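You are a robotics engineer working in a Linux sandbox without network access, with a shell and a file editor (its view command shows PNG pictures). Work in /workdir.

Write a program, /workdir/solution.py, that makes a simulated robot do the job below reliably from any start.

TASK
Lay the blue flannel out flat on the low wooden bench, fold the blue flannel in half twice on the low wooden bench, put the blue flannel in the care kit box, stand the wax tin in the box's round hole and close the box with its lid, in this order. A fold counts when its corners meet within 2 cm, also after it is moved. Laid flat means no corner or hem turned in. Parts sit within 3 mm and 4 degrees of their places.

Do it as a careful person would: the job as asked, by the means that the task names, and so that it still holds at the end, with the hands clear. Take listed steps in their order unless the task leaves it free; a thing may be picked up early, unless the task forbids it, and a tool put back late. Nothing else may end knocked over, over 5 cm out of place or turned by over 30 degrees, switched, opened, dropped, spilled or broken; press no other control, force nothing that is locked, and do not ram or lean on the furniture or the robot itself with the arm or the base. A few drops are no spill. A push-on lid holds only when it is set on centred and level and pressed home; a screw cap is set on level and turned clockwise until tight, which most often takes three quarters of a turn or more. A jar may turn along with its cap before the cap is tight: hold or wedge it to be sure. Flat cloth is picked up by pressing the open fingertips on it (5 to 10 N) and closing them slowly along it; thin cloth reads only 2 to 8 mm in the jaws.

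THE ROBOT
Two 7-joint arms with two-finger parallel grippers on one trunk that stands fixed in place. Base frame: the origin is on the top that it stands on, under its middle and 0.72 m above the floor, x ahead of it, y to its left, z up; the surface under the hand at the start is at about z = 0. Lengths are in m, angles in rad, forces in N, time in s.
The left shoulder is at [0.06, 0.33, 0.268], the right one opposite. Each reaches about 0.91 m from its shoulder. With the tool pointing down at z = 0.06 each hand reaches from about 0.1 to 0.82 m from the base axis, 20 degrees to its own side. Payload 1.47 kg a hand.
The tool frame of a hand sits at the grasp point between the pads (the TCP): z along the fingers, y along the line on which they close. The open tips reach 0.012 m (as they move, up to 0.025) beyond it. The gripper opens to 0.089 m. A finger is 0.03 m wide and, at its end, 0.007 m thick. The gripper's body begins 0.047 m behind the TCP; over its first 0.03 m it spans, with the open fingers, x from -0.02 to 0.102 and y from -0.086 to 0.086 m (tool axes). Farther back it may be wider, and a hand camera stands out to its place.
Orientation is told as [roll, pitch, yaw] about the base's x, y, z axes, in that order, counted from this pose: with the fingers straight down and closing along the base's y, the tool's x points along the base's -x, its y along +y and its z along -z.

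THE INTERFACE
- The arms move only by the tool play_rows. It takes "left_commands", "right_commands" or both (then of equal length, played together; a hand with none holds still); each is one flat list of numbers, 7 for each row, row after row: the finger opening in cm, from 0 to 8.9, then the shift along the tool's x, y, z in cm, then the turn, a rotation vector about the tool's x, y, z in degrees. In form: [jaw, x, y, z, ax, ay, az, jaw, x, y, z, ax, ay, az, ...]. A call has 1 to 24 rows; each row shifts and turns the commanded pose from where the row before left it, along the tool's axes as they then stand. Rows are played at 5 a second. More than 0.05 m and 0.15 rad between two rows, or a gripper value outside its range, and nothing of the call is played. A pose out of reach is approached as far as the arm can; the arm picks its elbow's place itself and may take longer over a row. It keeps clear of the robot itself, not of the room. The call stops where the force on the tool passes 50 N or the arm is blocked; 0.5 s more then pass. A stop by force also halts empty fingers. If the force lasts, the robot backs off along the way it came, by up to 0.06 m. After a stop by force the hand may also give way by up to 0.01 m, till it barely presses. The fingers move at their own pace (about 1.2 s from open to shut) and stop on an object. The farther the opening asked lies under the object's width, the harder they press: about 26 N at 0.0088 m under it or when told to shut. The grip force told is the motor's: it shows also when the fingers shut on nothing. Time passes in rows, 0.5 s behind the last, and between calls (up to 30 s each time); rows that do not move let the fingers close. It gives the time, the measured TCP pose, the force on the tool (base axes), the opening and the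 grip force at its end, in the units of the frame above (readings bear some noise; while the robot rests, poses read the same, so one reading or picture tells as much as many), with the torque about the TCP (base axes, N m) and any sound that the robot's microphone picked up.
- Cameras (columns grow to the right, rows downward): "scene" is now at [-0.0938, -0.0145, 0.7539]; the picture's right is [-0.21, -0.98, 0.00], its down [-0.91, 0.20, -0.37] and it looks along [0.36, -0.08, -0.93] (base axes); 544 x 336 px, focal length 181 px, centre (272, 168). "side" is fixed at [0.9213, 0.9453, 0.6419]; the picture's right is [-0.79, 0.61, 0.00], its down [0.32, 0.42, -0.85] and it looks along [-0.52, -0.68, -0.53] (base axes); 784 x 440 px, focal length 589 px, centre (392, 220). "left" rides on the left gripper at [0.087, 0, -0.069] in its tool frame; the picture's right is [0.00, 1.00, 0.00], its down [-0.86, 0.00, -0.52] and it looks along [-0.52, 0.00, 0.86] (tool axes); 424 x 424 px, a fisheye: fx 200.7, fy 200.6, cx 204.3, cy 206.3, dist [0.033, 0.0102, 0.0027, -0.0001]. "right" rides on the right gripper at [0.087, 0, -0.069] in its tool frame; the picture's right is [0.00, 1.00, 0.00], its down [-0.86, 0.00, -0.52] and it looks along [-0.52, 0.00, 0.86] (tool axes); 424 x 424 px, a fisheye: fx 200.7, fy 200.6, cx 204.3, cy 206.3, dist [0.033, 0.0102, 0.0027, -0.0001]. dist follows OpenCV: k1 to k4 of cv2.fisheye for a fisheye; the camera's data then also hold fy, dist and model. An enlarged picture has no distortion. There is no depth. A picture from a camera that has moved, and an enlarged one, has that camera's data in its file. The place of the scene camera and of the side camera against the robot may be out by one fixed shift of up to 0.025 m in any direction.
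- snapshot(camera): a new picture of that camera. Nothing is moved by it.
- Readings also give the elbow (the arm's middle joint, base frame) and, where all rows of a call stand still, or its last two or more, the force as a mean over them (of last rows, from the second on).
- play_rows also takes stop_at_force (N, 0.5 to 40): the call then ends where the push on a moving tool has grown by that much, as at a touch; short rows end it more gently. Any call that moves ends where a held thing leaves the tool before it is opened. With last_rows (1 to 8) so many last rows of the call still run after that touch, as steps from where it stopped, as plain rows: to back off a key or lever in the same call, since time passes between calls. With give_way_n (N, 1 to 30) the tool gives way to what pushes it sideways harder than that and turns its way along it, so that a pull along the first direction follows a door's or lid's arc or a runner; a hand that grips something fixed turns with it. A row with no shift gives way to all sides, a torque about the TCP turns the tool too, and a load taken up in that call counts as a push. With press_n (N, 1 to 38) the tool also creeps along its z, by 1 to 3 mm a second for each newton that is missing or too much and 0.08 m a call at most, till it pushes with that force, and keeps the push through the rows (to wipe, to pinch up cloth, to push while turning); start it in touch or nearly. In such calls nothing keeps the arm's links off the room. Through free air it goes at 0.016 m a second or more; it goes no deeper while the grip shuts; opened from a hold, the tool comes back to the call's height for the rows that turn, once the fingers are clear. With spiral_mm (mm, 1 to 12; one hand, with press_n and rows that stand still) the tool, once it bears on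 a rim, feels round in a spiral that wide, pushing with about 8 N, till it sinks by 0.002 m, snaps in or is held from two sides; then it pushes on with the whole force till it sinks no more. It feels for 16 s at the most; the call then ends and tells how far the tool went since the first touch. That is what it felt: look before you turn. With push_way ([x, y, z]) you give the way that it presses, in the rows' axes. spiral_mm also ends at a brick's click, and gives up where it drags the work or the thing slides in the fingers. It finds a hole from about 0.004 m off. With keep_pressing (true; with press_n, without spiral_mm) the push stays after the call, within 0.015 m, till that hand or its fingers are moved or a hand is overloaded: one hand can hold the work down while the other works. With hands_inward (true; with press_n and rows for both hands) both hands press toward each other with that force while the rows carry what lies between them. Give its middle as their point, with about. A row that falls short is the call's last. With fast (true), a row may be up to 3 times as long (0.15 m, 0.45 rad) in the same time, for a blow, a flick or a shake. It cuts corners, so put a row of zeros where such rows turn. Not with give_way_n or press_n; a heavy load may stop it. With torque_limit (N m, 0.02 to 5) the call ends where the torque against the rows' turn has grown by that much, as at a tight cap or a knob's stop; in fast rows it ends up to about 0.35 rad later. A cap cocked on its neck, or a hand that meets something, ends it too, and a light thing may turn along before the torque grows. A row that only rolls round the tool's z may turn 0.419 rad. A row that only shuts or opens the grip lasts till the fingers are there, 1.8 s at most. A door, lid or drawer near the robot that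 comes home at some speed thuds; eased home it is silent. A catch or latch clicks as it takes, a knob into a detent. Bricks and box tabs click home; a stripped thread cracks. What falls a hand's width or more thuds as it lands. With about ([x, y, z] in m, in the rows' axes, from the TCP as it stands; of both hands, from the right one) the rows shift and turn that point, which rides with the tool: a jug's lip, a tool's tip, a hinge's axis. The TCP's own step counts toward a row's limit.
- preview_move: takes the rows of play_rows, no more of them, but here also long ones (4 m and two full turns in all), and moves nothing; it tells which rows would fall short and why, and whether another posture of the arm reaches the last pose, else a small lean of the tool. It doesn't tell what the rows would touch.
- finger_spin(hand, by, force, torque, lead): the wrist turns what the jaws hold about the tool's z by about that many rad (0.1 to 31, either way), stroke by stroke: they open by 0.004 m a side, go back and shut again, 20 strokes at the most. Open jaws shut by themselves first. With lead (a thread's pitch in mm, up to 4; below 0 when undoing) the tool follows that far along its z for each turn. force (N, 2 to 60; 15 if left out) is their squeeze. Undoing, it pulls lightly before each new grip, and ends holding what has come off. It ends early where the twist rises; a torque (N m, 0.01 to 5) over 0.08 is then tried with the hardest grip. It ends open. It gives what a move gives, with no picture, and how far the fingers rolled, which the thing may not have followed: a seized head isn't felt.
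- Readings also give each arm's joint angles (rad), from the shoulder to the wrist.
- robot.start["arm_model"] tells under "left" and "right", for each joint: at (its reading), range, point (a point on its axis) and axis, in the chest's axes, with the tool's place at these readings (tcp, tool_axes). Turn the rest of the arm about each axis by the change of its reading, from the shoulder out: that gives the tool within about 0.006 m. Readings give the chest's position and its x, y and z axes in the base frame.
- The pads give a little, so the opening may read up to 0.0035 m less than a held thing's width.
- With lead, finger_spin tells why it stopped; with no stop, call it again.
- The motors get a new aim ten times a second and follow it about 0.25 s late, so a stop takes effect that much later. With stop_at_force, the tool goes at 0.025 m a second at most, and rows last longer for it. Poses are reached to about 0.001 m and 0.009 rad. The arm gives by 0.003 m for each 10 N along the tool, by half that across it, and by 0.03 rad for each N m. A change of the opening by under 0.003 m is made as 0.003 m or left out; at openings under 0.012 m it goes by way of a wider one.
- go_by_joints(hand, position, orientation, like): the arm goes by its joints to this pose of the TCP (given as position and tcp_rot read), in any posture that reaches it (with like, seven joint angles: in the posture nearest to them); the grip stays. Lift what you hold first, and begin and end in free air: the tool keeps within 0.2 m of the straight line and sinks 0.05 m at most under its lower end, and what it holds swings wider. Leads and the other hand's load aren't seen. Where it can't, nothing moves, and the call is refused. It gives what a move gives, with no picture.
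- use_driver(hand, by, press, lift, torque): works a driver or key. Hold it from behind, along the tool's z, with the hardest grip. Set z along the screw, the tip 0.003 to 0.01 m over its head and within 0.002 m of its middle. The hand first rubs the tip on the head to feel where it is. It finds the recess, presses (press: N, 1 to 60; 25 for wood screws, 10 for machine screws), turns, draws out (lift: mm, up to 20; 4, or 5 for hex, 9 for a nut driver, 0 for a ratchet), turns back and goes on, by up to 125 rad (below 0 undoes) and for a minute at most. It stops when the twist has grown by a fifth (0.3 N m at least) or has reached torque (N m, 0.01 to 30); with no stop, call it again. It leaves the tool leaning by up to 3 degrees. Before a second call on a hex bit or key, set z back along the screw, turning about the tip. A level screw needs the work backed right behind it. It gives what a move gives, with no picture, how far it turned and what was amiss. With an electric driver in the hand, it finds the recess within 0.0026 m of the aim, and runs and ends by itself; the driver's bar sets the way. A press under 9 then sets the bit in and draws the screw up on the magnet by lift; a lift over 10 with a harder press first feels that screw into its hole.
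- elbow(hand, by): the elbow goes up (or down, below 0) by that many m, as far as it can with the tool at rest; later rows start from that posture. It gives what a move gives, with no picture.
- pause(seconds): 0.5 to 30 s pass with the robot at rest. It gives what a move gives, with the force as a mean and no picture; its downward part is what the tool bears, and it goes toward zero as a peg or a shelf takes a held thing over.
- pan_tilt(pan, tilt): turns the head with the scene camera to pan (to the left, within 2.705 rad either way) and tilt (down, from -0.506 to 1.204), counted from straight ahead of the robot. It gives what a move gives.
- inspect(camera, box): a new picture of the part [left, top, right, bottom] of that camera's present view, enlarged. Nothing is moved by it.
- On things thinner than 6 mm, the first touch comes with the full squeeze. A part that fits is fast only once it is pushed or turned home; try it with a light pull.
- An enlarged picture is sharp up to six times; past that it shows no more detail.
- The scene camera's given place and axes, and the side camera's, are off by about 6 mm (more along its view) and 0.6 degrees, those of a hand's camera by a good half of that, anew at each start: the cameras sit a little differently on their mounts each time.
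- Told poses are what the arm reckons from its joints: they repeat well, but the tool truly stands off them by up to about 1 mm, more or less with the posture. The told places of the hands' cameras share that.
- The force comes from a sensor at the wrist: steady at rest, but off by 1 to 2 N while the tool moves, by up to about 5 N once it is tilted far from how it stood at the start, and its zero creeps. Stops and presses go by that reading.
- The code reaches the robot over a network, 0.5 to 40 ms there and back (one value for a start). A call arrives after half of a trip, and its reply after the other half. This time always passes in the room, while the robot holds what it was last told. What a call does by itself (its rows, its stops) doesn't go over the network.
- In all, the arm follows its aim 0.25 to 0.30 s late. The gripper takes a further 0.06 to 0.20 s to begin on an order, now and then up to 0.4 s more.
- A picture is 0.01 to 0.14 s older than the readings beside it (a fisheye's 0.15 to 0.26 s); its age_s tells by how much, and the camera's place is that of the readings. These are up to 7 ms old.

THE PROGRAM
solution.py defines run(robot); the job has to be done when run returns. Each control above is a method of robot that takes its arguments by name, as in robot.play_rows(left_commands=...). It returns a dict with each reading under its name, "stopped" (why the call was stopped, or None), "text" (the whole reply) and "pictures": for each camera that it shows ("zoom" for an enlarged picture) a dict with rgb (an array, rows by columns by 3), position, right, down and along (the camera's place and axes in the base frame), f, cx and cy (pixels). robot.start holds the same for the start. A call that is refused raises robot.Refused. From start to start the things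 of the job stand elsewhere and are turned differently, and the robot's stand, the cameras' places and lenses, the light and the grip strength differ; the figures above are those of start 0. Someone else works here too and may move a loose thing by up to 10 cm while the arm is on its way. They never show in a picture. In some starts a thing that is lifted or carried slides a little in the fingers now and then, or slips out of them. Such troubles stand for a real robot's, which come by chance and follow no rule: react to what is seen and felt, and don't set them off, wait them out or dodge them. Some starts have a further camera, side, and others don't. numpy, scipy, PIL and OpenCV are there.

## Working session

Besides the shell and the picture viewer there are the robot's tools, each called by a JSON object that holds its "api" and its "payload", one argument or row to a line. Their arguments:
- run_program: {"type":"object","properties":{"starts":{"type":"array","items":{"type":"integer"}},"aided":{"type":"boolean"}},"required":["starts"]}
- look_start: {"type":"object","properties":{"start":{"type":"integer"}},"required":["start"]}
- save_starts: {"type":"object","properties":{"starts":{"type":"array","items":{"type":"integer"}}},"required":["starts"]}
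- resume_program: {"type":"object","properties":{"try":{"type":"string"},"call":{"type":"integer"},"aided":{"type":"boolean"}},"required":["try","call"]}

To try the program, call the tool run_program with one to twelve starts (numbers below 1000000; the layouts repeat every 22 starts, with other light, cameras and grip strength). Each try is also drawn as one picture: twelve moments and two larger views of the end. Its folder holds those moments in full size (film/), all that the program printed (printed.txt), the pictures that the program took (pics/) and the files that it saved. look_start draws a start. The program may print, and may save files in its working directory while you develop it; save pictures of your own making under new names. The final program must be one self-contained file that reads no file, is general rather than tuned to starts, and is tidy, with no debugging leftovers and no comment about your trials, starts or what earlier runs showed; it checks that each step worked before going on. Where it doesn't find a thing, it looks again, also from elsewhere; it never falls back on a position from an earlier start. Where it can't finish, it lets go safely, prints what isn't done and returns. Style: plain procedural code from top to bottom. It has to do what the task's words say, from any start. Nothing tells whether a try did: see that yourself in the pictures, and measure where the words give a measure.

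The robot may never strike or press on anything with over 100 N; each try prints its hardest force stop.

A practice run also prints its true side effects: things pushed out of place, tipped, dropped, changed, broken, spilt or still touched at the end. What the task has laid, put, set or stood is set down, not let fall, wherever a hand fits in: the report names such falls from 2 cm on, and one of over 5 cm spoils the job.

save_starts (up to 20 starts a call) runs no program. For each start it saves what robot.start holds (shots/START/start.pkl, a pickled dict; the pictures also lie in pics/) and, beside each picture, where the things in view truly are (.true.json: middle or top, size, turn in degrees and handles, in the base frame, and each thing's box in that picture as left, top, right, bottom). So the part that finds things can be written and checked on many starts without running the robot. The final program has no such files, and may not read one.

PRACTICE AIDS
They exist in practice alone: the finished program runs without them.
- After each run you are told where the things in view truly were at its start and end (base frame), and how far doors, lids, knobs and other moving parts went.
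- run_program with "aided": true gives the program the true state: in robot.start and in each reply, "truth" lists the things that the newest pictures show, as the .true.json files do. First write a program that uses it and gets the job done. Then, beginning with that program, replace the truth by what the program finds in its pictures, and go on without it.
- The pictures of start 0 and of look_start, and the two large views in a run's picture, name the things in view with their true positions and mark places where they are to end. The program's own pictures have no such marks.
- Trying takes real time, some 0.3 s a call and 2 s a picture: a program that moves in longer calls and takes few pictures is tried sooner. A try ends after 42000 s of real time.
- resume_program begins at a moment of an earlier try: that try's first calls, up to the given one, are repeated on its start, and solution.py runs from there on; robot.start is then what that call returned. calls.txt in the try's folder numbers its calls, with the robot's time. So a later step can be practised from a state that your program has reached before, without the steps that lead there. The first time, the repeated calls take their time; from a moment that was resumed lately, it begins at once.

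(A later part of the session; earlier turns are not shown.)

```bash
cd /workdir; cat src/head.py src/devlog.py src/e7.py; cat src/motion.py
```

```text
from itertools import combinations, permutations, product

import cv2
import numpy as np
from scipy.ndimage import gaussian_filter1d, map_coordinates, maximum_filter1d
from scipy.optimize import least_squares
from scipy.spatial.transform import Rotation as Rot

HALF_PX = 0.5
HANDS = ("left", "right")
SHOULDER = {"left": np.array([0.06, 0.33]), "right": np.array([0.06, -0.33])}
FINGERS_DOWN = np.diag([-1.0, 1.0, -1.0])
TIP = 0.025                      # the shut fingertips lie this far beyond the TCP
OPEN = 0.089
SIDE = 0.295                     # of the square flannel
ABSENT = 9.0                     # the height, in a plan, of a hand that is not there yet

ROBOT = {}                       # the robot and its newest readings
JAW = {"left": OPEN, "right": OPEN}
AT = {}                          # where the things were last seen


class Trouble(Exception):
    """A step that could not be finished."""

import pickle, time, traceback
np.set_printoptions(precision=4, suppress=True, linewidth=200)
EVENTS = []
TAG = [""]
SIDECAM = {}
T0 = time.time()

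def log(*a):
    with open("log.txt", "a") as f:
        print(f"[{ROBOT.get('clock', 0):6.1f} {time.time() - T0:5.0f}]", *a, file=f)

def note_picture(pic):
    EVENTS.append({"tag": TAG[0], "camera": pic["camera"], "position": pic["position"], "cx": pic["cx"], "clock": ROBOT["clock"], "truth": ROBOT.get("truth"),
                   "mount": {k: v.copy() for k, v in MOUNT.items()}, "pose": {h: measured(h) for h in HANDS}})
    pickle.dump(EVENTS, open("events.pkl", "wb"))

def truth(name):
    for e in [ROBOT] + EVENTS[::-1] + [ROBOT["robot"].start]:
        for t in e.get("truth") or []:
            if t["name"] == name:
                return t

def show(tag, *hands):
    for h in hands or HANDS:
        log(tag, h, measured(h), "F", ROBOT[h + "_wrist_force"], "w", ROBOT[h + "_grip_width"], ROBOT[h + "_grasp_force"], "q", ROBOT[h + "_joint angles"])

def spy(tag, point, size=0.2):
    start = SIDECAM or ROBOT["robot"].start["pictures"]
    if "side" not in start:
        return
    TAG[0] = tag
    pic = start["side"]
    u, v = project(pic, point)
    r = size * pic["f"] / np.linalg.norm(point - pic["position"])
    box = np.clip([u - r, v - r * 0.56, u + r, v + r * 0.56], 0, [784, 440, 784, 440])
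    if box[2] - box[0] > 20 and box[3] - box[1] > 10:
        picture("side", box)
    t = truth("blue flannel")
    log(tag, "true", t["own_corners"], t["top_z"], t["lies_open"])

STAT = []
V = {}

def check(name, place, share):
    t = truth({"box": "care kit box", "lid": "maple box lid", "tin": "red wax tin"}[name])
    if t:
        log("check", name, TAG[0], "share %.2f" % share, "err mm", ((place[:2] - t["centre"][:2]) * 1000).round(1), "deg", np.degrees(wrap(place[2] - np.radians(t["yaw"]), np.pi)).round(1) * (name != "tin"),
            "z", place[3].round(4), place[4:], "true", t["centre"], t["tilt"])

def cloth_stat(shown, view):
    t = truth("blue flannel")
    text = "\n %.0fs s%s a%.2f" % (ROBOT["clock"], shown, view["area"] / SIDE**2)
    if t:
        oc = np.array(t["own_corners"])
        d = np.sort(np.linalg.norm(oc[:, None] - oc[None], axis=-1)[np.triu_indices(4, 1)])
        log("seen", shown, "true", t["own_corners"], t["lies_open"], t["top_z"])
        d = (d * 1000).round().astype(int)
        if d[0] > 240: text += " D%.0f/%.0f" % (1000 * (np.linalg.norm(oc[0] - oc[2]) - np.linalg.norm(oc[1] - oc[3])), 1000 * skew(view) * (1 if corner_name(corners_of(view)[0]) in "02" else -1))
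        text += " %s o%.2f z%.0f" % (d[-1:] if d[-1] < 120 else d[:2] if d[1] < 120 else d[:4], t["lies_open"], t["top_z"] * 1000)
    STAT.append(text + ":")

def note_bite(hands):
    for hand in hands:
        show("bite", hand)
    STAT.append("/".join("%s%.1f" % (hand[0], width(hand) * 1000) for hand in hands))

def corner_name(point):
    t = truth("blue flannel")
    if not t:
        return "?"
    d = np.linalg.norm(np.array(t["own_corners"])[:, :2] - point, axis=1)
    return str(d.argmin()) if d.min() < 0.012 else "x"

def note_corners(corners):
    log("corners", [(corner_name(c["point"]), c["point"], round(c["doubt"], 1)) for c in corners])

def note_pair(corners, first, held):
    STAT.append("pair(%s)" % " ".join(h[0] + corner_name(corners[h]["point"]) + "*" * (h == first) for h in HANDS) + "drag%.0f" % (1000 * np.linalg.norm(held[:2] - corners[first]["grip"][:2])))

def note_trouble(trouble):
    log(traceback.format_exc())
    STAT.append("!! " + str(trouble).replace("the commanded pose", "|").split("|")[0][:90])

def note_call(name):
    if name not in ("snapshot", "inspect"):
        with open("moves.txt", "a") as f:
            print("%.1f" % ROBOT["clock"], name, *[x for h in HANDS for x in (h[0], measured(h)[:4].round(3), np.round(ROBOT[h + "_joint angles"], 2), ROBOT[h + "_grip_width"], ROBOT[h + "_grasp_force"])], file=f)

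def note_gather(grips, hem_hand=None):
    TAG[0] = "gathered"
    for hand in HANDS:
        show("gathered", hand); log("torque", ROBOT[hand + "_torque"])
    picture(hem_hand or "left", (130, 200, 290, 360))
    t = truth("blue flannel")
    if t:
        a, b = grips["left"][:2], grips["right"][:2]
        oc = np.array(t["own_corners"])
        STAT.append("sym" + ",".join("%.0f" % (1000 * v) for v in cross(unit(a - b), oc[:, :2] - a)))

def note_stack(view, expected):
    if expected < 1 or not squarely(view) or view["area"] > 0.6 * SIDE**2 or "creases" not in AT:
        return
    corners = corners_of(view)
    order = np.argsort(corners @ np.sum(AT["creases"], 0))[:1 if len(AT["creases"]) == 2 else 2]
    boxed = point_gaps(AT["flannel"], footprint("box")) < 0
    for k in order:
        out = unit(unit(corners[k] - corners[k - 1]) + unit(corners[k] - corners[k - 3]))
        at = corners[k] - 0.012 * out
        yaw = best_turn("left", pose(at, 0.1, angle_of(-out), 0), 2 * np.pi)[3]
        for tag, height, ahead in (("stack above", 0.19, 0.0), ("stack aslant", 0.155, 0.11))[len(AT["creases"]) == 1:2 - boxed]:
            TAG[0] = "stack plain"
            try:
                pic = look_down(at, height, yaw, ahead=ahead)
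            except Trouble:
                continue
            TAG[0] = tag
            enlarged(pic, np.c_[rectangle(at, 0, (0.06, 0.06)), np.full(4, 0.005)])

def stack_stat():
    t = truth("blue flannel")
    if t:
        oc = np.array(t["own_corners"])
        q = 1000 * (oc[:, :2] - oc[:, :2].mean(0))
        w, c = AT["creases"][-1], AT["creases"][0]
        STAT.append(" ".join("%d(%.0f %.0f z%.0f)" % (k, -q[k] @ w, -q[k] @ c, 1000 * oc[k, 2]) for k in range(4)))

ORDER = XORDER

def run(robot):
    ROBOT.update(robot.start, robot=robot)
    k = int(np.argmin(np.linalg.norm(np.array(ORDER) - robot.start["left_position"], axis=1)))
    V.update({"limit": 520, "go on": 0, "tries": 6, "bias1": 0.0, "tip": 0.55, "bias2": 0.0, "thick": 0.0015, "tease": 0.07, "lead": 12, "strokes": 1,
              "draw": 0.007, "along": 0.021, "slack": -0.0005, "g": (0.051, 0.054)[k % 2]})
    V.update(XVAR)
    log(k, V); print("k", k)
    failed = False
    for part in (survey, pack_flannel, lambda: persist(place_tin, "tin"), lambda: failed or persist(place_lid, "lid")):
        try:
            part()
        except Trouble as e:
            note_trouble(e); free_hands(); failed = True; V["tries"] = 2
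            if part is pack_flannel and not V.get("go on"): break
        except Exception:
            log(traceback.format_exc()); STAT.append(traceback.format_exc()[-150:])
            free_hands(); break
        STAT.append("@%.0f\n" % ROBOT["clock"])
        if ROBOT["clock"] > V["limit"] + 20: break
    travel({})
    log("STAT", *STAT)
    print("real", round(time.time() - T0))

# ---------------------------------------------------------------- moving
# A pose is [x, y, z, yaw, lean x, lean y, opening]: the place of the shut fingertips, the unwrapped turn about the
# vertical, a lean as a level rotation vector, and the finger opening.

STILL = np.array([0.003, 0.003, 0.003, 0.02, 0.02, 0.02])


def call(name, **arguments):
    try:
        reply = getattr(ROBOT["robot"], name)(**arguments)
    except ROBOT["robot"].Refused as refusal:
        raise Trouble("refused: %s" % refusal)
    ROBOT.update(reply)
    note_call(name)
    return reply


def other(hand):
    return HANDS[hand == "left"]


def heading(angle):
    return np.stack([np.cos(angle), np.sin(angle)], -1)


def angle_of(v):
    return np.arctan2(v[..., 1], v[..., 0])


def wrap(angle, period=2 * np.pi):
    return (angle + period / 2) % period - period / 2


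def left_of(v):
    return np.stack([-v[..., 1], v[..., 0]], -1)


def pose(xy, z, yaw, jaw, toward=(0.0, 0.0)):
    """toward: the level direction that the wrist leans to, as long as the lean in rad."""
    xy, toward = np.asarray(xy, float), np.asarray(toward)
    return np.stack(np.broadcast_arrays(xy[..., 0], xy[..., 1], z, yaw, -toward[..., 1], toward[..., 0], jaw), -1)


def toward_of(p):
    return -left_of(p[..., 4:6])


def tool_axes(p):
    return (Rot.from_rotvec([p[4], p[5], 0]) * Rot.from_euler("z", p[3])).as_matrix() @ FINGERS_DOWN


def pose_of(tip, axes, about, jaw):
    """The pose of fingertips with these tool axes, its yaw within half a turn of about."""
    lean = np.cross([0, 0, 1.0], -axes[:, 2])
    lean = unit(lean) * np.arctan2(np.linalg.norm(lean), -axes[2, 2])
    upright = Rot.from_rotvec(-lean).as_matrix() @ axes @ FINGERS_DOWN
    return np.r_[tip, about + wrap(angle_of(upright[:2, 0]) - about), lean[:2], jaw]


def measured(hand):
    axes = Rot.from_euler("xyz", ROBOT[hand + "_tcp_rot"]).as_matrix() @ FINGERS_DOWN
    tip = np.array(ROBOT[hand + "_position"]) + TIP * axes[:, 2]
    wrist = ROBOT[hand + "_joint angles"][6] * (1 if hand == "left" else -1)
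    return pose_of(tip, axes, angle_of(tip[:2] - SHOULDER[hand]) - np.pi + wrist, JAW[hand])


def width(hand):
    return ROBOT[hand + "_grip_width"]


def holds(hand):
    return JAW[hand] == 0 and width(hand) > 0.0008


def must(stopped):
    if stopped:
        raise Trouble(stopped)


def changed(p, xy=None, z=None, yaw=None, jaw=None, toward=None):
    return pose(p[:2] if xy is None else xy, p[2] if z is None else z, p[3] if yaw is None else yaw,
                p[6] if jaw is None else jaw, toward_of(p) if toward is None else toward)


def play(tracks, **options):
    """Plays rows of poses, one list for each hand that moves."""
    rows = {}
    for hand, track in tracks.items():
        track = [measured(hand)] + list(track)
        axes = [tool_axes(p) for p in track]
        tcp = [p[:3] - TIP * a[:, 2] for p, a in zip(track, axes)]
        rows[hand] = [[np.clip(track[k + 1][6], 0, OPEN) * 100, *(axes[k].T @ (tcp[k + 1] - tcp[k]) * 100),
                       *Rot.from_matrix(axes[k].T @ axes[k + 1]).as_rotvec(degrees=True)] for k in range(len(track) - 1)]
    for first in range(0, len(rows[hand]), 24):
        part = {hand: np.round(r[first:first + 24], 4) for hand, r in rows.items()}
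        reply = call("play_rows", **{hand + "_commands": r.ravel().tolist() for hand, r in part.items()}, **options)
        JAW.update({hand: r[-1, 0] / 100 for hand, r in part.items()})
        if reply["stopped"]:
            log("stopped", reply["stopped"])
            return reply["stopped"]
    for hand, track in tracks.items():
        if np.linalg.norm((measured(hand) - track[-1])[:3]) > 0.012 and "press_n" not in options:
            log("fell short", hand, track[-1], reply["text"])
            return "the %s hand fell short" % hand
    return None


def move(paths, step=0.04, turn=0.13, jaw_step=1.0, rest=0, **options):
    """Moves one hand or both through the given poses in straight lines; tells why it was stopped, if it was."""
    paths = {hand: np.vstack([measured(hand), path]) for hand, path in paths.items()}
    tracks = {hand: [] for hand in paths}
    steps = np.broadcast_to(step, len(next(iter(paths.values()))) - 1)
    for k, length in enumerate(steps):
        count = 1
        for path in paths.values():
            d = path[k + 1] - path[k]
            count = max(count, np.linalg.norm(d[:3]) / length, np.linalg.norm(d[3:6]) / turn, abs(d[6]) / jaw_step)
        count = int(np.ceil(count - 1e-6))
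        for hand, path in paths.items():
            tracks[hand] += list(np.linspace(path[k], path[k + 1], count + 1)[1:])
    return play({hand: track + track[-1:] * rest for hand, track in tracks.items()}, **options)


def segment_gap(a, b, c, d):
    """Distance between the segments ab and cd; below zero where they cross."""
    def to_segment(p, s, t):
        along = np.clip(((p - s) * (t - s)).sum(-1) / (((t - s) ** 2).sum(-1) + 1e-12), 0, 1)
        return np.linalg.norm(p - s - along[..., None] * (t - s), axis=-1)
    gap = np.minimum(np.minimum(to_segment(a, c, d), to_segment(b, c, d)), np.minimum(to_segment(c, a, b), to_segment(d, a, b)))
    crossing = (cross(b - a, c - a) * cross(b - a, d - a) < 0) & (cross(d - c, a - c) * cross(d - c, b - c) < 0)
    return np.where(crossing, -gap, gap)


def reach_room(hand, xy, leaning=0.0):
    """How far inside its working range a hand is at this place: upright, or reaching that much farther by leaning."""
    out = np.linalg.norm(xy - SHOULDER[hand], axis=-1)
    return np.min([0.71 + leaning - out, out - 0.25, np.linalg.norm(xy - SHOULDER[other(hand)], axis=-1) - 0.19, np.linalg.norm(xy, axis=-1) - 0.16], 0)


def pair_room(left, right):
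    apart = segment_gap(SHOULDER["left"], left, SHOULDER["right"], right) - 0.10
    return np.minimum(np.minimum(reach_room("left", left), reach_room("right", right)), apart)


def hand_balls(hand, p):
    """Balls that enclose a hand and its forearm: centres and radii."""
    linkage = 0.025 + p[6] / 2
    local = np.array([[0, 0, -0.015, 0.02], [0, linkage, -0.06, 0.02], [0, -linkage, -0.06, 0.02], [0, 0.02, -0.1, 0.04],
                      [0, -0.02, -0.1, 0.04], [0, 0.02, -0.14, 0.04], [0, -0.02, -0.14, 0.04], [0, 0, -0.2, 0.047], [0, 0, -0.26, 0.05],
                      [0.094, 0, -0.11, 0.025], [0.06, 0, -0.135, 0.015], [-0.036, 0, -0.125, 0.023]])
    centres = p[:3] + local[:, :3] @ tool_axes(p).T
    back = np.r_[SHOULDER[hand], 0.55] - centres[8]
    forearm = centres[8] + np.outer([0.076, 0.15, 0.22, 0.29], unit(back))
    return np.vstack([centres, forearm]), np.r_[local[:, 3], [0.058] * 4]


def hands_gap(left, right):
    (a, ra), (b, rb) = hand_balls("left", left), hand_balls("right", right)
    return (np.linalg.norm(a[:, None] - b[None], axis=-1) - ra[:, None] - rb[None]).min()


def way_gap(left, right):
    """The least gap between the hands along two paths that are followed together."""
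    return min(hands_gap(a, b) for k in range(len(left) - 1)
               for a, b in zip(np.linspace(left[k], left[k + 1], 9), np.linspace(right[k], right[k + 1], 9)))


def wrist_turn(hand, p):
    """About how far the last joint is turned from its middle in a pose."""
    out = p[..., :2] - SHOULDER[hand]
    return p[..., 3] - angle_of(out) + np.pi - 1.6 * cross(out, toward_of(p)) / np.linalg.norm(out, axis=-1)


def wrist_room(hand, path):
    """How far the wrist stays from the ends of its turn along a path."""
    return 3.05 - np.abs(wrist_turn(hand, np.asarray(path))).max()


def leaned(hand, p):
    """The pose with the wrist leaned toward the shoulder as far as the reach asks."""
    out = p[:2] - SHOULDER[hand]
    short = np.linalg.norm(out) - (0.056 + np.sqrt(0.649**2 - (p[2] + 0.004) ** 2))
    return p if short <= 0 else changed(p, toward=-unit(out) * min(short / 0.24, 0.6))


def within_reach(hand, p):
    wrist = p[:3] - 0.325 * tool_axes(p)[:, 2]
    return np.hypot(np.linalg.norm(wrist[:2] - SHOULDER[hand]) - 0.076, wrist[2] - 0.321) < 0.645


def turned(path, by):
    return np.asarray(path) + [0, 0, 0, by, 0, 0, 0]


def best_turn(hand, path, period=np.pi):
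    """The path with the hand turned by whole periods so that the wrist has room and least to turn."""
    now = measured(hand)[3]
    choices = [turned(path, k * period) for k in range(-8, 9)]
    return min(choices, key=lambda c: abs(np.atleast_2d(c)[0, 3] - now) - 30 * min(wrist_room(hand, c) - 0.4, 0))


def best_turns(paths):
    """As best_turn for two hands, which also have to keep clear of each other; None where they can't. A hand that holds
    something stays turned as it is."""
    choices = {hand: [c for c in (turned(paths[hand], k * np.pi) for k in ([0] if holds(hand) else range(-5, 6))) if wrist_room(hand, c) > 0.1]
               for hand in HANDS}
    best, least = None, np.inf
    for left, right in product(choices["left"], choices["right"]):
        gap = way_gap(left, right)
        cost = -300 * min(gap - 0.025, 0) + sum(abs(c[0, 3] - measured(hand)[3]) - 20 * min(wrist_room(hand, c) - 0.4, 0)
                                                for hand, c in zip(HANDS, (left, right)))
        if gap > 0.004 and cost < least:
            best, least = {"left": left, "right": right}, cost
    return best


def within_turn(hand, xy, yaw):
    toward = angle_of(xy - SHOULDER[hand])
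    return np.clip(yaw, toward - 5.6, toward - 0.65)


def parked(hand):
    xy, now = SHOULDER[hand] + 0.33 * heading(-0.6 if hand == "right" else 0.45), measured(hand)
    return pose(xy, 0.2, within_turn(hand, xy, now[3]), now[6])


def arc(hand, start, end):
    """About the poses that a hand passes when its joints turn evenly from one pose to the other."""
    path, out = np.linspace(start, end, 12), np.array([start[:2], end[:2]]) - SHOULDER[hand]
    path[:, :2] = SHOULDER[hand] + np.linspace(*np.linalg.norm(out, axis=1), 12)[:, None] * heading(np.linspace(*angle_of(out), 12))
    return path


def go(hand, p):
    """Brings a hand to a pose by its joints, with the elbow above the line from the shoulder to the hand."""
    if (np.abs(p - measured(hand))[:6] < STILL).all() and abs(ROBOT[hand + "_joint angles"][2]) < 0.2:
        return
    axes, out, sign = tool_axes(p), angle_of(p[:2] - SHOULDER[hand]), -1 if hand == "left" else 1
    try:
        stopped = call("go_by_joints", hand=hand, position=(p[:3] - TIP * axes[:, 2]).tolist(),
                       orientation=Rot.from_matrix(axes @ FINGERS_DOWN).as_euler("xyz").tolist(),
                       like=[sign * out, 0.1, 0, 2.1, 0, 0.9, sign * (out - p[3] - np.pi)])["stopped"]
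    except Trouble as refusal:
        log("refused", hand, p, refusal)
        STAT.append("refused")
        stopped = move({hand: arc(hand, measured(hand), changed(p, jaw=JAW[hand]))[1:]})
    if stopped:
        raise Trouble("the %s hand was stopped on its way: %s" % (hand, stopped))


def route_gap(route):
    """The least gap between the hands when they go to these poses one after the other."""
    at, least = {hand: measured(hand) for hand in HANDS}, np.inf
    for hand, goal in route:
        for at[hand] in arc(hand, at[hand], goal)[1:]:
            least = min(least, hands_gap(at["left"], at["right"]))
    return least


def travel(goals):
    """Brings hands to new poses, well above the bench and clear of each other. An empty hand that has no goal steps aside."""
    goals = {**{hand: parked(hand) for hand in HANDS if not holds(hand)}, **goals}
    legs, aside = list(goals.items()), [(hand, parked(hand)) for hand in goals]
    routes = [before + after for before in ([], aside[:1], aside[1:], aside, aside[::-1]) for after in (legs, legs[::-1])]
    now = {hand: measured(hand) for hand in HANDS}
    last = hands_gap(*({**now, **goals}[hand] for hand in HANDS))
    route = max(routes, key=lambda route: min(route_gap(route), 0.03, last - 0.002))
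    if route_gap(route) < min(0.0, hands_gap(now["left"], now["right"]) - 0.002):
        raise Trouble("the hands would meet")
    for hand, goal in route:
        go(hand, goal)


def picture(camera, box=None):
    reply = call("snapshot", camera=camera) if box is None else call("inspect", camera=camera, box=[int(v) for v in box])
    pic = dict(reply["pictures"][camera if box is None else "zoom"], camera=camera)
    note_picture(pic)
    return pic


def enlarged(pic, points):
    """A new, enlarged picture of the part of a camera's present view that holds these points."""
    uv = project(pic, points)
    size = np.clip(np.ptp(uv, axis=0).max(), 72, 420)
    corner = np.clip((uv.min(0) + uv.max(0) - size) / 2, 0, 423 - size)
    return picture(pic["camera"], [*corner, *(corner.astype(int) + int(size))])


def look_pose(hand, xy, height, yaw, ahead=None, aside=0.0):
    """The pose that holds the hand's camera at this height with the place that far ahead of it and to its left, or as near
    to that as the robot's own body allows."""
    ahead = 0.13 * height if ahead is None else ahead
    xy = xy + (0.087 - ahead) * heading(yaw) - aside * left_of(heading(yaw))
    for post, least in ((np.zeros(2), 0.17), (SHOULDER[other(hand)], 0.23), (SHOULDER[hand], 0.25)):
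        xy = post + unit(xy - post) * max(np.linalg.norm(xy - post), least)
    return leaned(hand, pose(xy, height - 0.094, within_turn(hand, xy, yaw), OPEN))


def look_from(hand, p):
    travel({hand: p})
    play({hand: [changed(measured(hand), jaw=OPEN)]})
    return picture(hand)


def look_down(xy, height, yaw=None, **offsets):
    """A picture from the left hand above a place."""
    xy = np.asarray(xy, float)[:2]
    yaw = within_turn("left", xy, measured("left")[3] if yaw is None else yaw)
    return look_from("left", look_pose("left", xy, height, yaw, **offsets))
```

```bash
cd /workdir; sed -n 1,330p src/clothact.py
```

```text
# ---------------------------------------------------------------- gripping the flannel

def come_down(grips):
    """From above onto the flannel, ready to stop at anything hard."""
    must(move({hand: changed(grip, z=0.05) for hand, grip in grips.items()}, jaw_step=0.02))
    if move(grips, step=0.01, stop_at_force=12):
        must(move(grips, step=0.005, stop_at_force=12))


def squeeze(tracks, press):
    """Presses the open fingertips on the cloth and shuts them along it."""
    if play({hand: track[:1] * 2 + track for hand, track in tracks.items()}, press_n=press):
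        play({hand: [changed(measured(hand), jaw=min(p[6], width(hand))) for p in track] for hand, track in tracks.items()}, press_n=press)
    for _ in range(2):
        if min(ROBOT[hand + "_grasp_force"] for hand in tracks) < 15:
            call("pause", seconds=0.6)
    note_bite(tracks)


def with_opening(p, jaw):
    """The pose with another opening and the fingertips as high as before: wide open, the fingers reach less far."""
    return np.r_[p[:3] + tool_axes(p)[:, 2] * np.interp(jaw, (0.04, 0.06, 0.075, OPEN), (0, 0.004, 0.008, 0.013)), p[3:6], jaw]


def levelled(grips, press):
    """Presses the open fingertips on the cloth; returns the grips rolled so that both fingers of each hand bear alike."""
    free = {hand: np.array(ROBOT[hand + "_torque"]) for hand in grips}
    for _ in range(2):
        play({hand: [with_opening(grip, grip[6])] * 4 for hand, grip in grips.items()}, press_n=press)
        twist = {hand: (ROBOT[hand + "_torque"] - free[hand])[:2] @ heading(grip[3]) for hand, grip in grips.items()}
        log("twist", twist)
        grips = {hand: tipped(grip, -left_of(heading(grip[3])), 0.04 * twist[hand]) for hand, grip in grips.items()}
    return grips


def gather(grips, press=7):
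    """Pushes the flannel up into a ridge between the fingertips."""
    come_down({hand: with_opening(grip, grip[6]) for hand, grip in grips.items()})
    squeeze({hand: [with_opening(grip, jaw) for jaw in (*np.linspace(grip[6], 0.013, 4), 0)] for hand, grip in levelled(grips, 7).items()}, press)


def skim(hand, grip):
    """Gathers the top layer alone, with a short bite and no more push than it takes."""
    press = 3.5
    for last in (False, False, False, True):
        come_down({hand: grip})
        play({hand: [grip] * 3}, press_n=press)
        STAT.append("skim p%.1f z%.1f" % (press, 1000 * measured(hand)[2]))
        squeeze({hand: [changed(measured(hand), jaw=jaw) for jaw in (*np.linspace(grip[6], 0.013, 4), 0)]}, press)
        if 0.0016 < width(hand) < (0.012 if last else 0.00305):
            return
        thick = width(hand) > 0.003
        let_go([hand], grip[6], press)
        press = max(1.5, press + (-1 if thick else 2))
    raise Trouble("the fingers caught nothing")


def scoop(hand, grip, inward):
    """One finger pushes the edge of the layers up against the other, which holds them down and gives way a little, so that
    the top layer doesn't bunch."""
    jaws = np.r_[np.arange(grip[6], 0.0125, -0.005), 0, 0]
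    shares = np.minimum((grip[6] - jaws) / (grip[6] - 0.007), 1)
    come_down({hand: grip})
    squeeze({hand: [changed(grip, xy=grip[:2] + inward * share * ((grip[6] - 0.007) / 2 + V["draw"]), jaw=jaw) for jaw, share in zip(jaws, shares)]}, 8)


def let_go(hands, opening=0.04, press=3):
    """Opens the fingers while they press, which flattens what they held, and draws the hands up."""
    jaws = [0, 0, 0, *np.linspace(0.0133, opening, round(opening / 0.013))]
    play({hand: [with_opening(measured(hand), jaw) for jaw in jaws] for hand in hands}, press_n=press)
    up = {hand: [changed(measured(hand), z=0.035, jaw=opening), leaned(hand, changed(measured(hand), z=0.1, jaw=opening, toward=(0, 0)))] for hand in hands}
    if move(up, step=[0.015, 0.04]):
        must(move(up, step=[0.015, 0.04]))


def free_hands():
    """Sets down whatever the hands hold, opens them and raises them, away from the other arm's shoulder."""
    for hand in sorted(HANDS, key=lambda hand: np.linalg.norm(measured(hand)[:2] - SHOULDER[other(hand)])):
        if holds(hand) and not holds(other(hand)):
            move({hand: changed(measured(hand), z=0.007)}, step=0.02, stop_at_force=5)
        if JAW[hand] == 0:
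            move({hand: changed(measured(hand), jaw=width(hand) + 0.025)}, rest=2)
        p = measured(hand)
        out = p[:2] - SHOULDER[other(hand)]
        if p[2] < 0.09 or np.linalg.norm(out) < 0.22:
            clear = changed(p, xy=p[:2] + unit(out) * max(0.26 - np.linalg.norm(out), 0), z=max(p[2], 0.12), toward=(0, 0))
            move({hand: leaned(hand, clear)}, step=0.02, stop_at_force=20)


# ---------------------------------------------------------------- laying the flannel flat
# A corner has its point, its two hems, and a side: which of them leads to the corner that the other hand takes.

def carried(p, pivot, to, turn):
    """A pose after the flannel has been turned about the pivot and brought with it to another place."""
    return np.r_[to + spun(p[:2] - pivot, turn), p[2], p[3] + turn, spun(p[4:6], turn), p[6]]


def carried_corner(corner, to):
    """A gripped corner as it lies when the hand has gone on to another pose."""
    grip, turn = corner["grip"], to[3] - corner["grip"][3]
    return dict(corner, grip=to, point=to[:2] + spun(corner["point"] - grip[:2], turn), hems=spun(corner["hems"], turn))


def with_grip(corner, misses):
    """The corner with a grip across a hem, short of the tip, the outer finger just off the cloth and the inner one clear of
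    folds. After a miss it is the other hem, after more the bite is wider."""
    side, wider = corner["side"], 0.01 * min(misses // 2, 2)
    side ^= int(corner["runs"][1 - side] < min(40, corner["runs"][side])) ^ misses % 2
    hem = corner["hems"][side]
    return dict(corner, grip=pose(corner["point"] + V["along"] * hem + (0.015 + wider / 2) * left_of(hem) * (1 - 2 * side), 0.007, angle_of(hem), 0.04 + wider))


def dragged(hand, corner, anchor):
    """The hand's pose when it has dragged a gripped corner away from the anchor."""
    end = drag_end(hand, anchor, corner["grip"][:2])
    return pose(end, 0.02, corner["grip"][3] + wrap(angle_of(anchor - end) - angle_of(corner["hems"].sum(0))), 0)


def spread_plan(corners, first, held):
    """The paths of both hands till the flannel lies at the work place, or None. The first hand brings its corner to held
    before the other takes its own."""
    trailing = 1 - 2 * corners["right"]["side"]
    centre, along = work_place(trailing)
    back = trailing * left_of(along)
    line = centre - back * (SIDE / 2 - 0.012)
    taken = {**corners, first: carried_corner(corners[first], held)}
    across = unit(taken["left"]["grip"][:2] - taken["right"]["grip"][:2])
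    half, paths = (SIDE - sum((corner["grip"][:2] - corner["point"]) @ corner["hems"][corner["side"]] for corner in taken.values())) / 2, {}
    for hand, sign in zip(HANDS, (1, -1)):
        grip, hem = taken[hand]["grip"], taken[hand]["hems"][taken[hand]["side"]]
        yaw = grip[3] + wrap(angle_of(-sign * across) - angle_of(hem)) + wrap(angle_of(along) - angle_of(across))
        taking = [corners[hand]["grip"], held, held] if hand == first else [changed(grip, z=ABSENT), changed(grip, z=0.1), grip]
        paths[hand] = taking + [changed(grip, xy=grip[:2] - 0.008 * sign * across, z=0.12, jaw=0),
                                pose(line + 0.36 * back + (half - 0.024) * sign * along, 0.275, yaw, 0), pose(line + half * sign * along, 0.01, yaw, 0)]
    paths = best_turns(paths)
    return paths and {"paths": paths, "centre": centre, "along": along, "back": back, "line": line,
                      "halves": half + np.array([-0.029, -0.02, -0.013, -0.008, -0.004, -0.001, 0.002, 0.0045, 0.007])}


def tease(corners):
    """Presses shut fingertips on the very tips of corners and draws them out of the heap, clear of its pleats."""
    paths = {}
    for hand, corner in corners.items():
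        out, straighter = -unit(corner["hems"].sum(0)), int(np.argmax(corner["runs"]))
        way = spun(-corner["hems"][straighter], 0.8 - 1.6 * straighter)
        choices = [free_stretch(hand, corner["point"] - 0.005 * out, spun(way, turn), V["tease"] - 0.02 * abs(turn), -5, 0.015) for turn in (0, 0.4, -0.4, 0.8, -0.8, 1.2, -1.2)]
        paths[hand] = max(choices, key=lambda path: np.linalg.norm(path[2] - path[1]) if path else -1)
        STAT.append("tease %s%s(%d,%d):%.0f" % (hand[0], corner_name(corner["point"]), *corner["runs"], 1000 * np.linalg.norm(paths[hand][2] - paths[hand][1]) if paths[hand] else -1))
    if len(paths) > 1 and all(paths.values()):
        before, after = (np.linalg.norm((paths["left"][k] - paths["right"][k])[:2]) for k in (1, 2))
        share = np.clip((0.272 - before) / max(after - before, 0.001), 0.4, 1)
        STAT.append("share%.2f" % share)
        paths = {hand: [*path[:2], path[1] + share * (path[2] - path[1])] for hand, path in paths.items()}
    if not stroke(paths, 5) and len(paths) > 1:
        STAT.append("singly")
        for hand, path in paths.items():
            stroke({hand: path}, 5)


def take_corner(hand, corner, misses):
    """Tells whether the fingers got a sound bite. They don't shut on more than one layer: that would tangle the flannel."""
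    grip = corner["grip"]
    travel({hand: changed(grip, z=0.1)})
    come_down({hand: grip})
    play({hand: [grip] * 4}, press_n=7)
    STAT.append("(%d,%d)z%.1f" % (*corner["runs"], 1000 * measured(hand)[2]))
    if measured(hand)[2] > V["thick"] + 0.0005 * misses:
        must(move({hand: leaned(hand, changed(grip, z=0.1, toward=(0, 0)))}))
        tease({hand: corner})
        return False
    squeeze({hand: list(np.linspace(changed(grip, z=measured(hand)[2]), changed(grip, z=measured(hand)[2], jaw=0), 5))}, 7)
    if 0.0017 < width(hand) < 0.012:
        return True
    let_go([hand], grip[6])
    return False


def first_corner(view, misses):
    """Chooses two neighbouring corners. Returns the hand that takes the surer one, the corners, the plan, and whether the
    second has to be looked for again once the first has been pulled."""
    found, outline = corners_around("left", view["outline"])
    lid_gaps = point_gaps(outline, footprint("lid"))
    under_lid = lid_gaps.min() < 0.012
    for doubt, a, b in neighbours(found, outline)[:8]:
        for corners in sorted(({"left": a, "right": b}, {"left": b, "right": a}), key=lambda c: -pair_room(c["left"]["point"], c["right"]["point"])):
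            corners = {hand: with_grip(corner, misses) for hand, corner in corners.items()}
            room = {hand: min(finger_room(corner["grip"]) - 0.002, reach_room(hand, corner["point"], 0.04) + 0.02) for hand, corner in corners.items()}
            first = min(HANDS, key=lambda hand: corners[hand]["doubt"] + 100 * (room[hand] < 0) + 3.5 * (hand == "right")
                        + 8 * (under_lid and np.linalg.norm(corners[hand]["point"] - outline[lid_gaps.argmin()]) < 0.12))
            if room[first] < 0 or corners[first]["doubt"] > 4.5:
                continue
            grip, away = corners[first]["grip"], corners[first]["grip"][:2] - corners[other(first)]["grip"][:2]
            if not under_lid and room[other(first)] > 0 and doubt < 6.5 and pair_room(corners["left"]["point"], corners["right"]["point"]) > -0.06:
                for pull in np.maximum(np.array([0.14, 0.18, 0.21, 0.24]) - np.linalg.norm(away), 0):
                    held = changed(grip, xy=grip[:2] + unit(away) * pull, z=0.012, jaw=0)
                    plan = finger_room(held) > 0 and spread_plan(corners, first, held)
                    if plan:
                        note_pair(corners, first, held)
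                        return first, corners, plan, pull > 0.045
            tail = lid_gaps.argmin() if under_lid else np.linalg.norm(outline - grip[:2], axis=1).argmax()
            held = dragged(first, corners[first], outline[tail])
            moved = carried_corner(corners[first], held)
            hem = unit(moved["hems"].sum(0) + moved["hems"][moved["side"]])
            corners[other(first)] = with_grip({"point": moved["point"] + 0.28 * hem, "hems": np.array([-hem, -hem]), "runs": (0, 0), "side": 1 - moved["side"]}, 0)
            plan = spread_plan(corners, first, held)
            log("pair", doubt, first, corners, held, bool(plan))
            if plan:
                note_pair(corners, first, held)
                return first, corners, plan, True
    raise Trouble("no corner can be taken")


def second_corner(first, corner, near, misses):
    """Looks with the free hand for the neighbour of the corner that the first hand holds."""
    hand, choices = other(first), []
    for found, side in product(corners_around(hand, rectangle(near, 0, (0.21, 0.21)))[0], (0, 1)):
        chord = corner["point"] - found["point"]
        misfit = max(np.linalg.norm(chord) - 0.305, 0) * 200 + max(0.23 - np.linalg.norm(chord), 0) * 20 + 2.5 * (1 - found["hems"][side] @ unit(chord))
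        choices.append((found["doubt"] + misfit + 10 * min(np.linalg.norm(found["point"] - near), 0.1) + (side == corner["side"]), dict(found, side=side)))
    for (doubt, found), more in product(sorted(choices, key=lambda choice: choice[0]), (0, 1)):
        if doubt < 8 and np.linalg.norm(corner["point"] - found["point"]) > 0.12:
            corners = {first: dict(corner, side=1 - found["side"]), hand: with_grip(found, misses + more)}
            plan = finger_room(corners[hand]["grip"]) > 0.002 and reach_room(hand, found["point"], 0.04) > -0.02 and spread_plan(corners, first, corner["grip"])
            log("second", doubt, corners[hand], bool(plan))
            if plan:
                note_pair(corners, first, corner["grip"])
                return corners, plan
    raise Trouble("no second corner can be taken")


def trail(hand, end):
    """Lays what hangs from one hand out in a line, from above the anchor to the end."""
    must(move({hand: [leaned(hand, changed(end, xy=hanging_anchor(hand), z=0.3)), end]}, step=0.035))
    AT["flannel"] = (hanging_anchor(hand) + end[:2]) / 2


def hanging_anchor(hand):
    return work_place(-1)[0] + np.array([0.04, -0.17] if hand == "left" else [0.0, 0.19])


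def pull_taut(plan):
    """Moves the raised hands apart till the hem between them pulls; returns half their distance."""
    tops, along = {hand: path[4] for hand, path in plan["paths"].items()}, plan["along"]
    middle, pulls = (tops["left"][:2] + tops["right"][:2]) / 2, []
    for half in plan["halves"]:
        must(move({hand: leaned(hand, changed(tops[hand], xy=middle + sign * along * half)) for hand, sign in zip(HANDS, (1, -1))}))
        pulls.append((np.array(ROBOT["right_wrist_force"]) - ROBOT["left_wrist_force"])[:2] @ along / 2)
        if pulls[-1] > min(pulls[0], 0.3) + 0.6:
            break
    log("span", 2 * half, np.round(pulls, 2))
    STAT.append("span%.0f" % (2000 * half))
    return half - 0.002 * (pulls[-1] > 2)


def lay_out(plan):
    """Lifts the flannel by the two corners held and lays it down, its lower hem grazing the bench so that it trails."""
    paths, along, back = plan["paths"], plan["along"], plan["back"]
    must(move({hand: path[3] for hand, path in paths.items()}, step=0.025))
    if not all(map(holds, HANDS)):
        raise Trouble("a corner slipped out of the fingers")
    half = pull_taut(plan)
    spy("taut", np.r_[plan["line"] + 0.3 * back, 0.15], 0.32)
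    must(move({hand: [leaned(hand, changed(paths[hand][5], xy=plan["line"] + back * behind + sign * along * half, z=z))
                      for behind, z in plan.get("descent", ((0.22, 0.237), (0.03, 0.022), (0, 0.007)))] for hand, sign in zip(HANDS, (1, -1))}, step=0.03))
    let_go(HANDS)
    AT["flannel"], AT["hem"], AT["creases"] = plan["centre"], -back, plan.get("creases", [])


def spread(view, misses, teased):
    """Takes the flannel by two neighbouring corners and lays it out; tells what came of it. Where one slips, the other is kept."""
    first, corners, plan, look_again = first_corner(view, misses)
    pleated = {hand: corner for hand, corner in corners.items() if "doubt" in corner and min(corner["runs"]) < (52, 32, 0)[min(teased, 2)]}
    if pleated and view["area"] < 0.9 * SIDE**2:
        tease(pleated)
        return "teased"
    path = plan["paths"][first]
    corner, near = dict(corners[first], grip=path[0]), corners[other(first)]["point"]
    if not take_corner(first, corner, misses):
        return "missed"
    misses = 0
    must(move({first: [changed(p, z=0.012 + 0.018 * look_again, jaw=0) for p in path[:2]] + [path[1]]}, step=0.025))
    for _ in range(4):
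        if look_again:
            corners, plan = second_corner(first, carried_corner(corner, measured(first)), near, misses)
        hand, look_again, corner = other(first), True, dict(corner, side=corners[first]["side"])
        corners = {first: corner, hand: dict(corners[hand], grip=plan["paths"][hand][2])}
        near = corners[hand]["point"]
        if not take_corner(hand, corners[hand], misses):
            misses += 1
            continue
        try:
            lay_out(plan)
            return "spread"
        except Trouble:
            STAT.append("slip")
            if holds("left") == holds("right"):
                raise
        first = "left" if holds("left") else "right"
        corner = corners[first]
        move({other(first): leaned(other(first), changed(measured(other(first)), z=max(measured(other(first))[2], 0.12), jaw=0.04))})
        travel({})
        end = dragged(first, carried_corner(corner, measured(first)), hanging_anchor(first))
        end[3] = within_turn(first, end[:2], end[3])
        trail(first, end)
        near = end[:2] + 0.26 * unit(hanging_anchor(first) - end[:2])
    raise Trouble("the flannel would not spread")


def peel_plan(view, out):
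    """Two places on the flannel along the side that faces out, and the hands' paths from there to the work place; or None."""
    spots = view["points"][cv2.distanceTransform(view["mask"], cv2.DIST_L2, 3) > 24][::3, :2]
    if not len(spots):
        return None
    ends = np.array([spots[(spots @ (out + 0.7 * sign * left_of(out))).argmax()] for sign in (1, -1)])
    ends = max(ends, ends[::-1], key=lambda ends: pair_room(*ends))
    across, half = unit(ends[0] - ends[1]), np.linalg.norm(ends[0] - ends[1]) / 2
    if not 0.04 < half < 0.135:
        return None
    trailing = -np.sign(left_of(across) @ out)
    centre, along = work_place(trailing)
    back, turn = trailing * left_of(along), wrap(angle_of(along) - angle_of(across))
    line, lean = centre - back * (SIDE / 2 - 0.03), np.clip(10 * (0.075 - half), 0, 0.25)
    for askew in sorted(product((0, 1.1, -1.1), repeat=2), key=np.linalg.norm):
        paths = {}
        for hand, end, sign, by in zip(HANDS, ends, (1, -1), askew):
            yaw = angle_of(-sign * across) + by
            grip = leaned(hand, pose(end, 0.005, yaw, 0.03, -lean * heading(yaw)))
            top, down = (leaned(hand, pose(line + behind * back + half * sign * along, z, yaw + turn, 0, -lean * heading(yaw + turn)))
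                         for behind, z in ((0.36, 0.34), (0, 0.01)))
```

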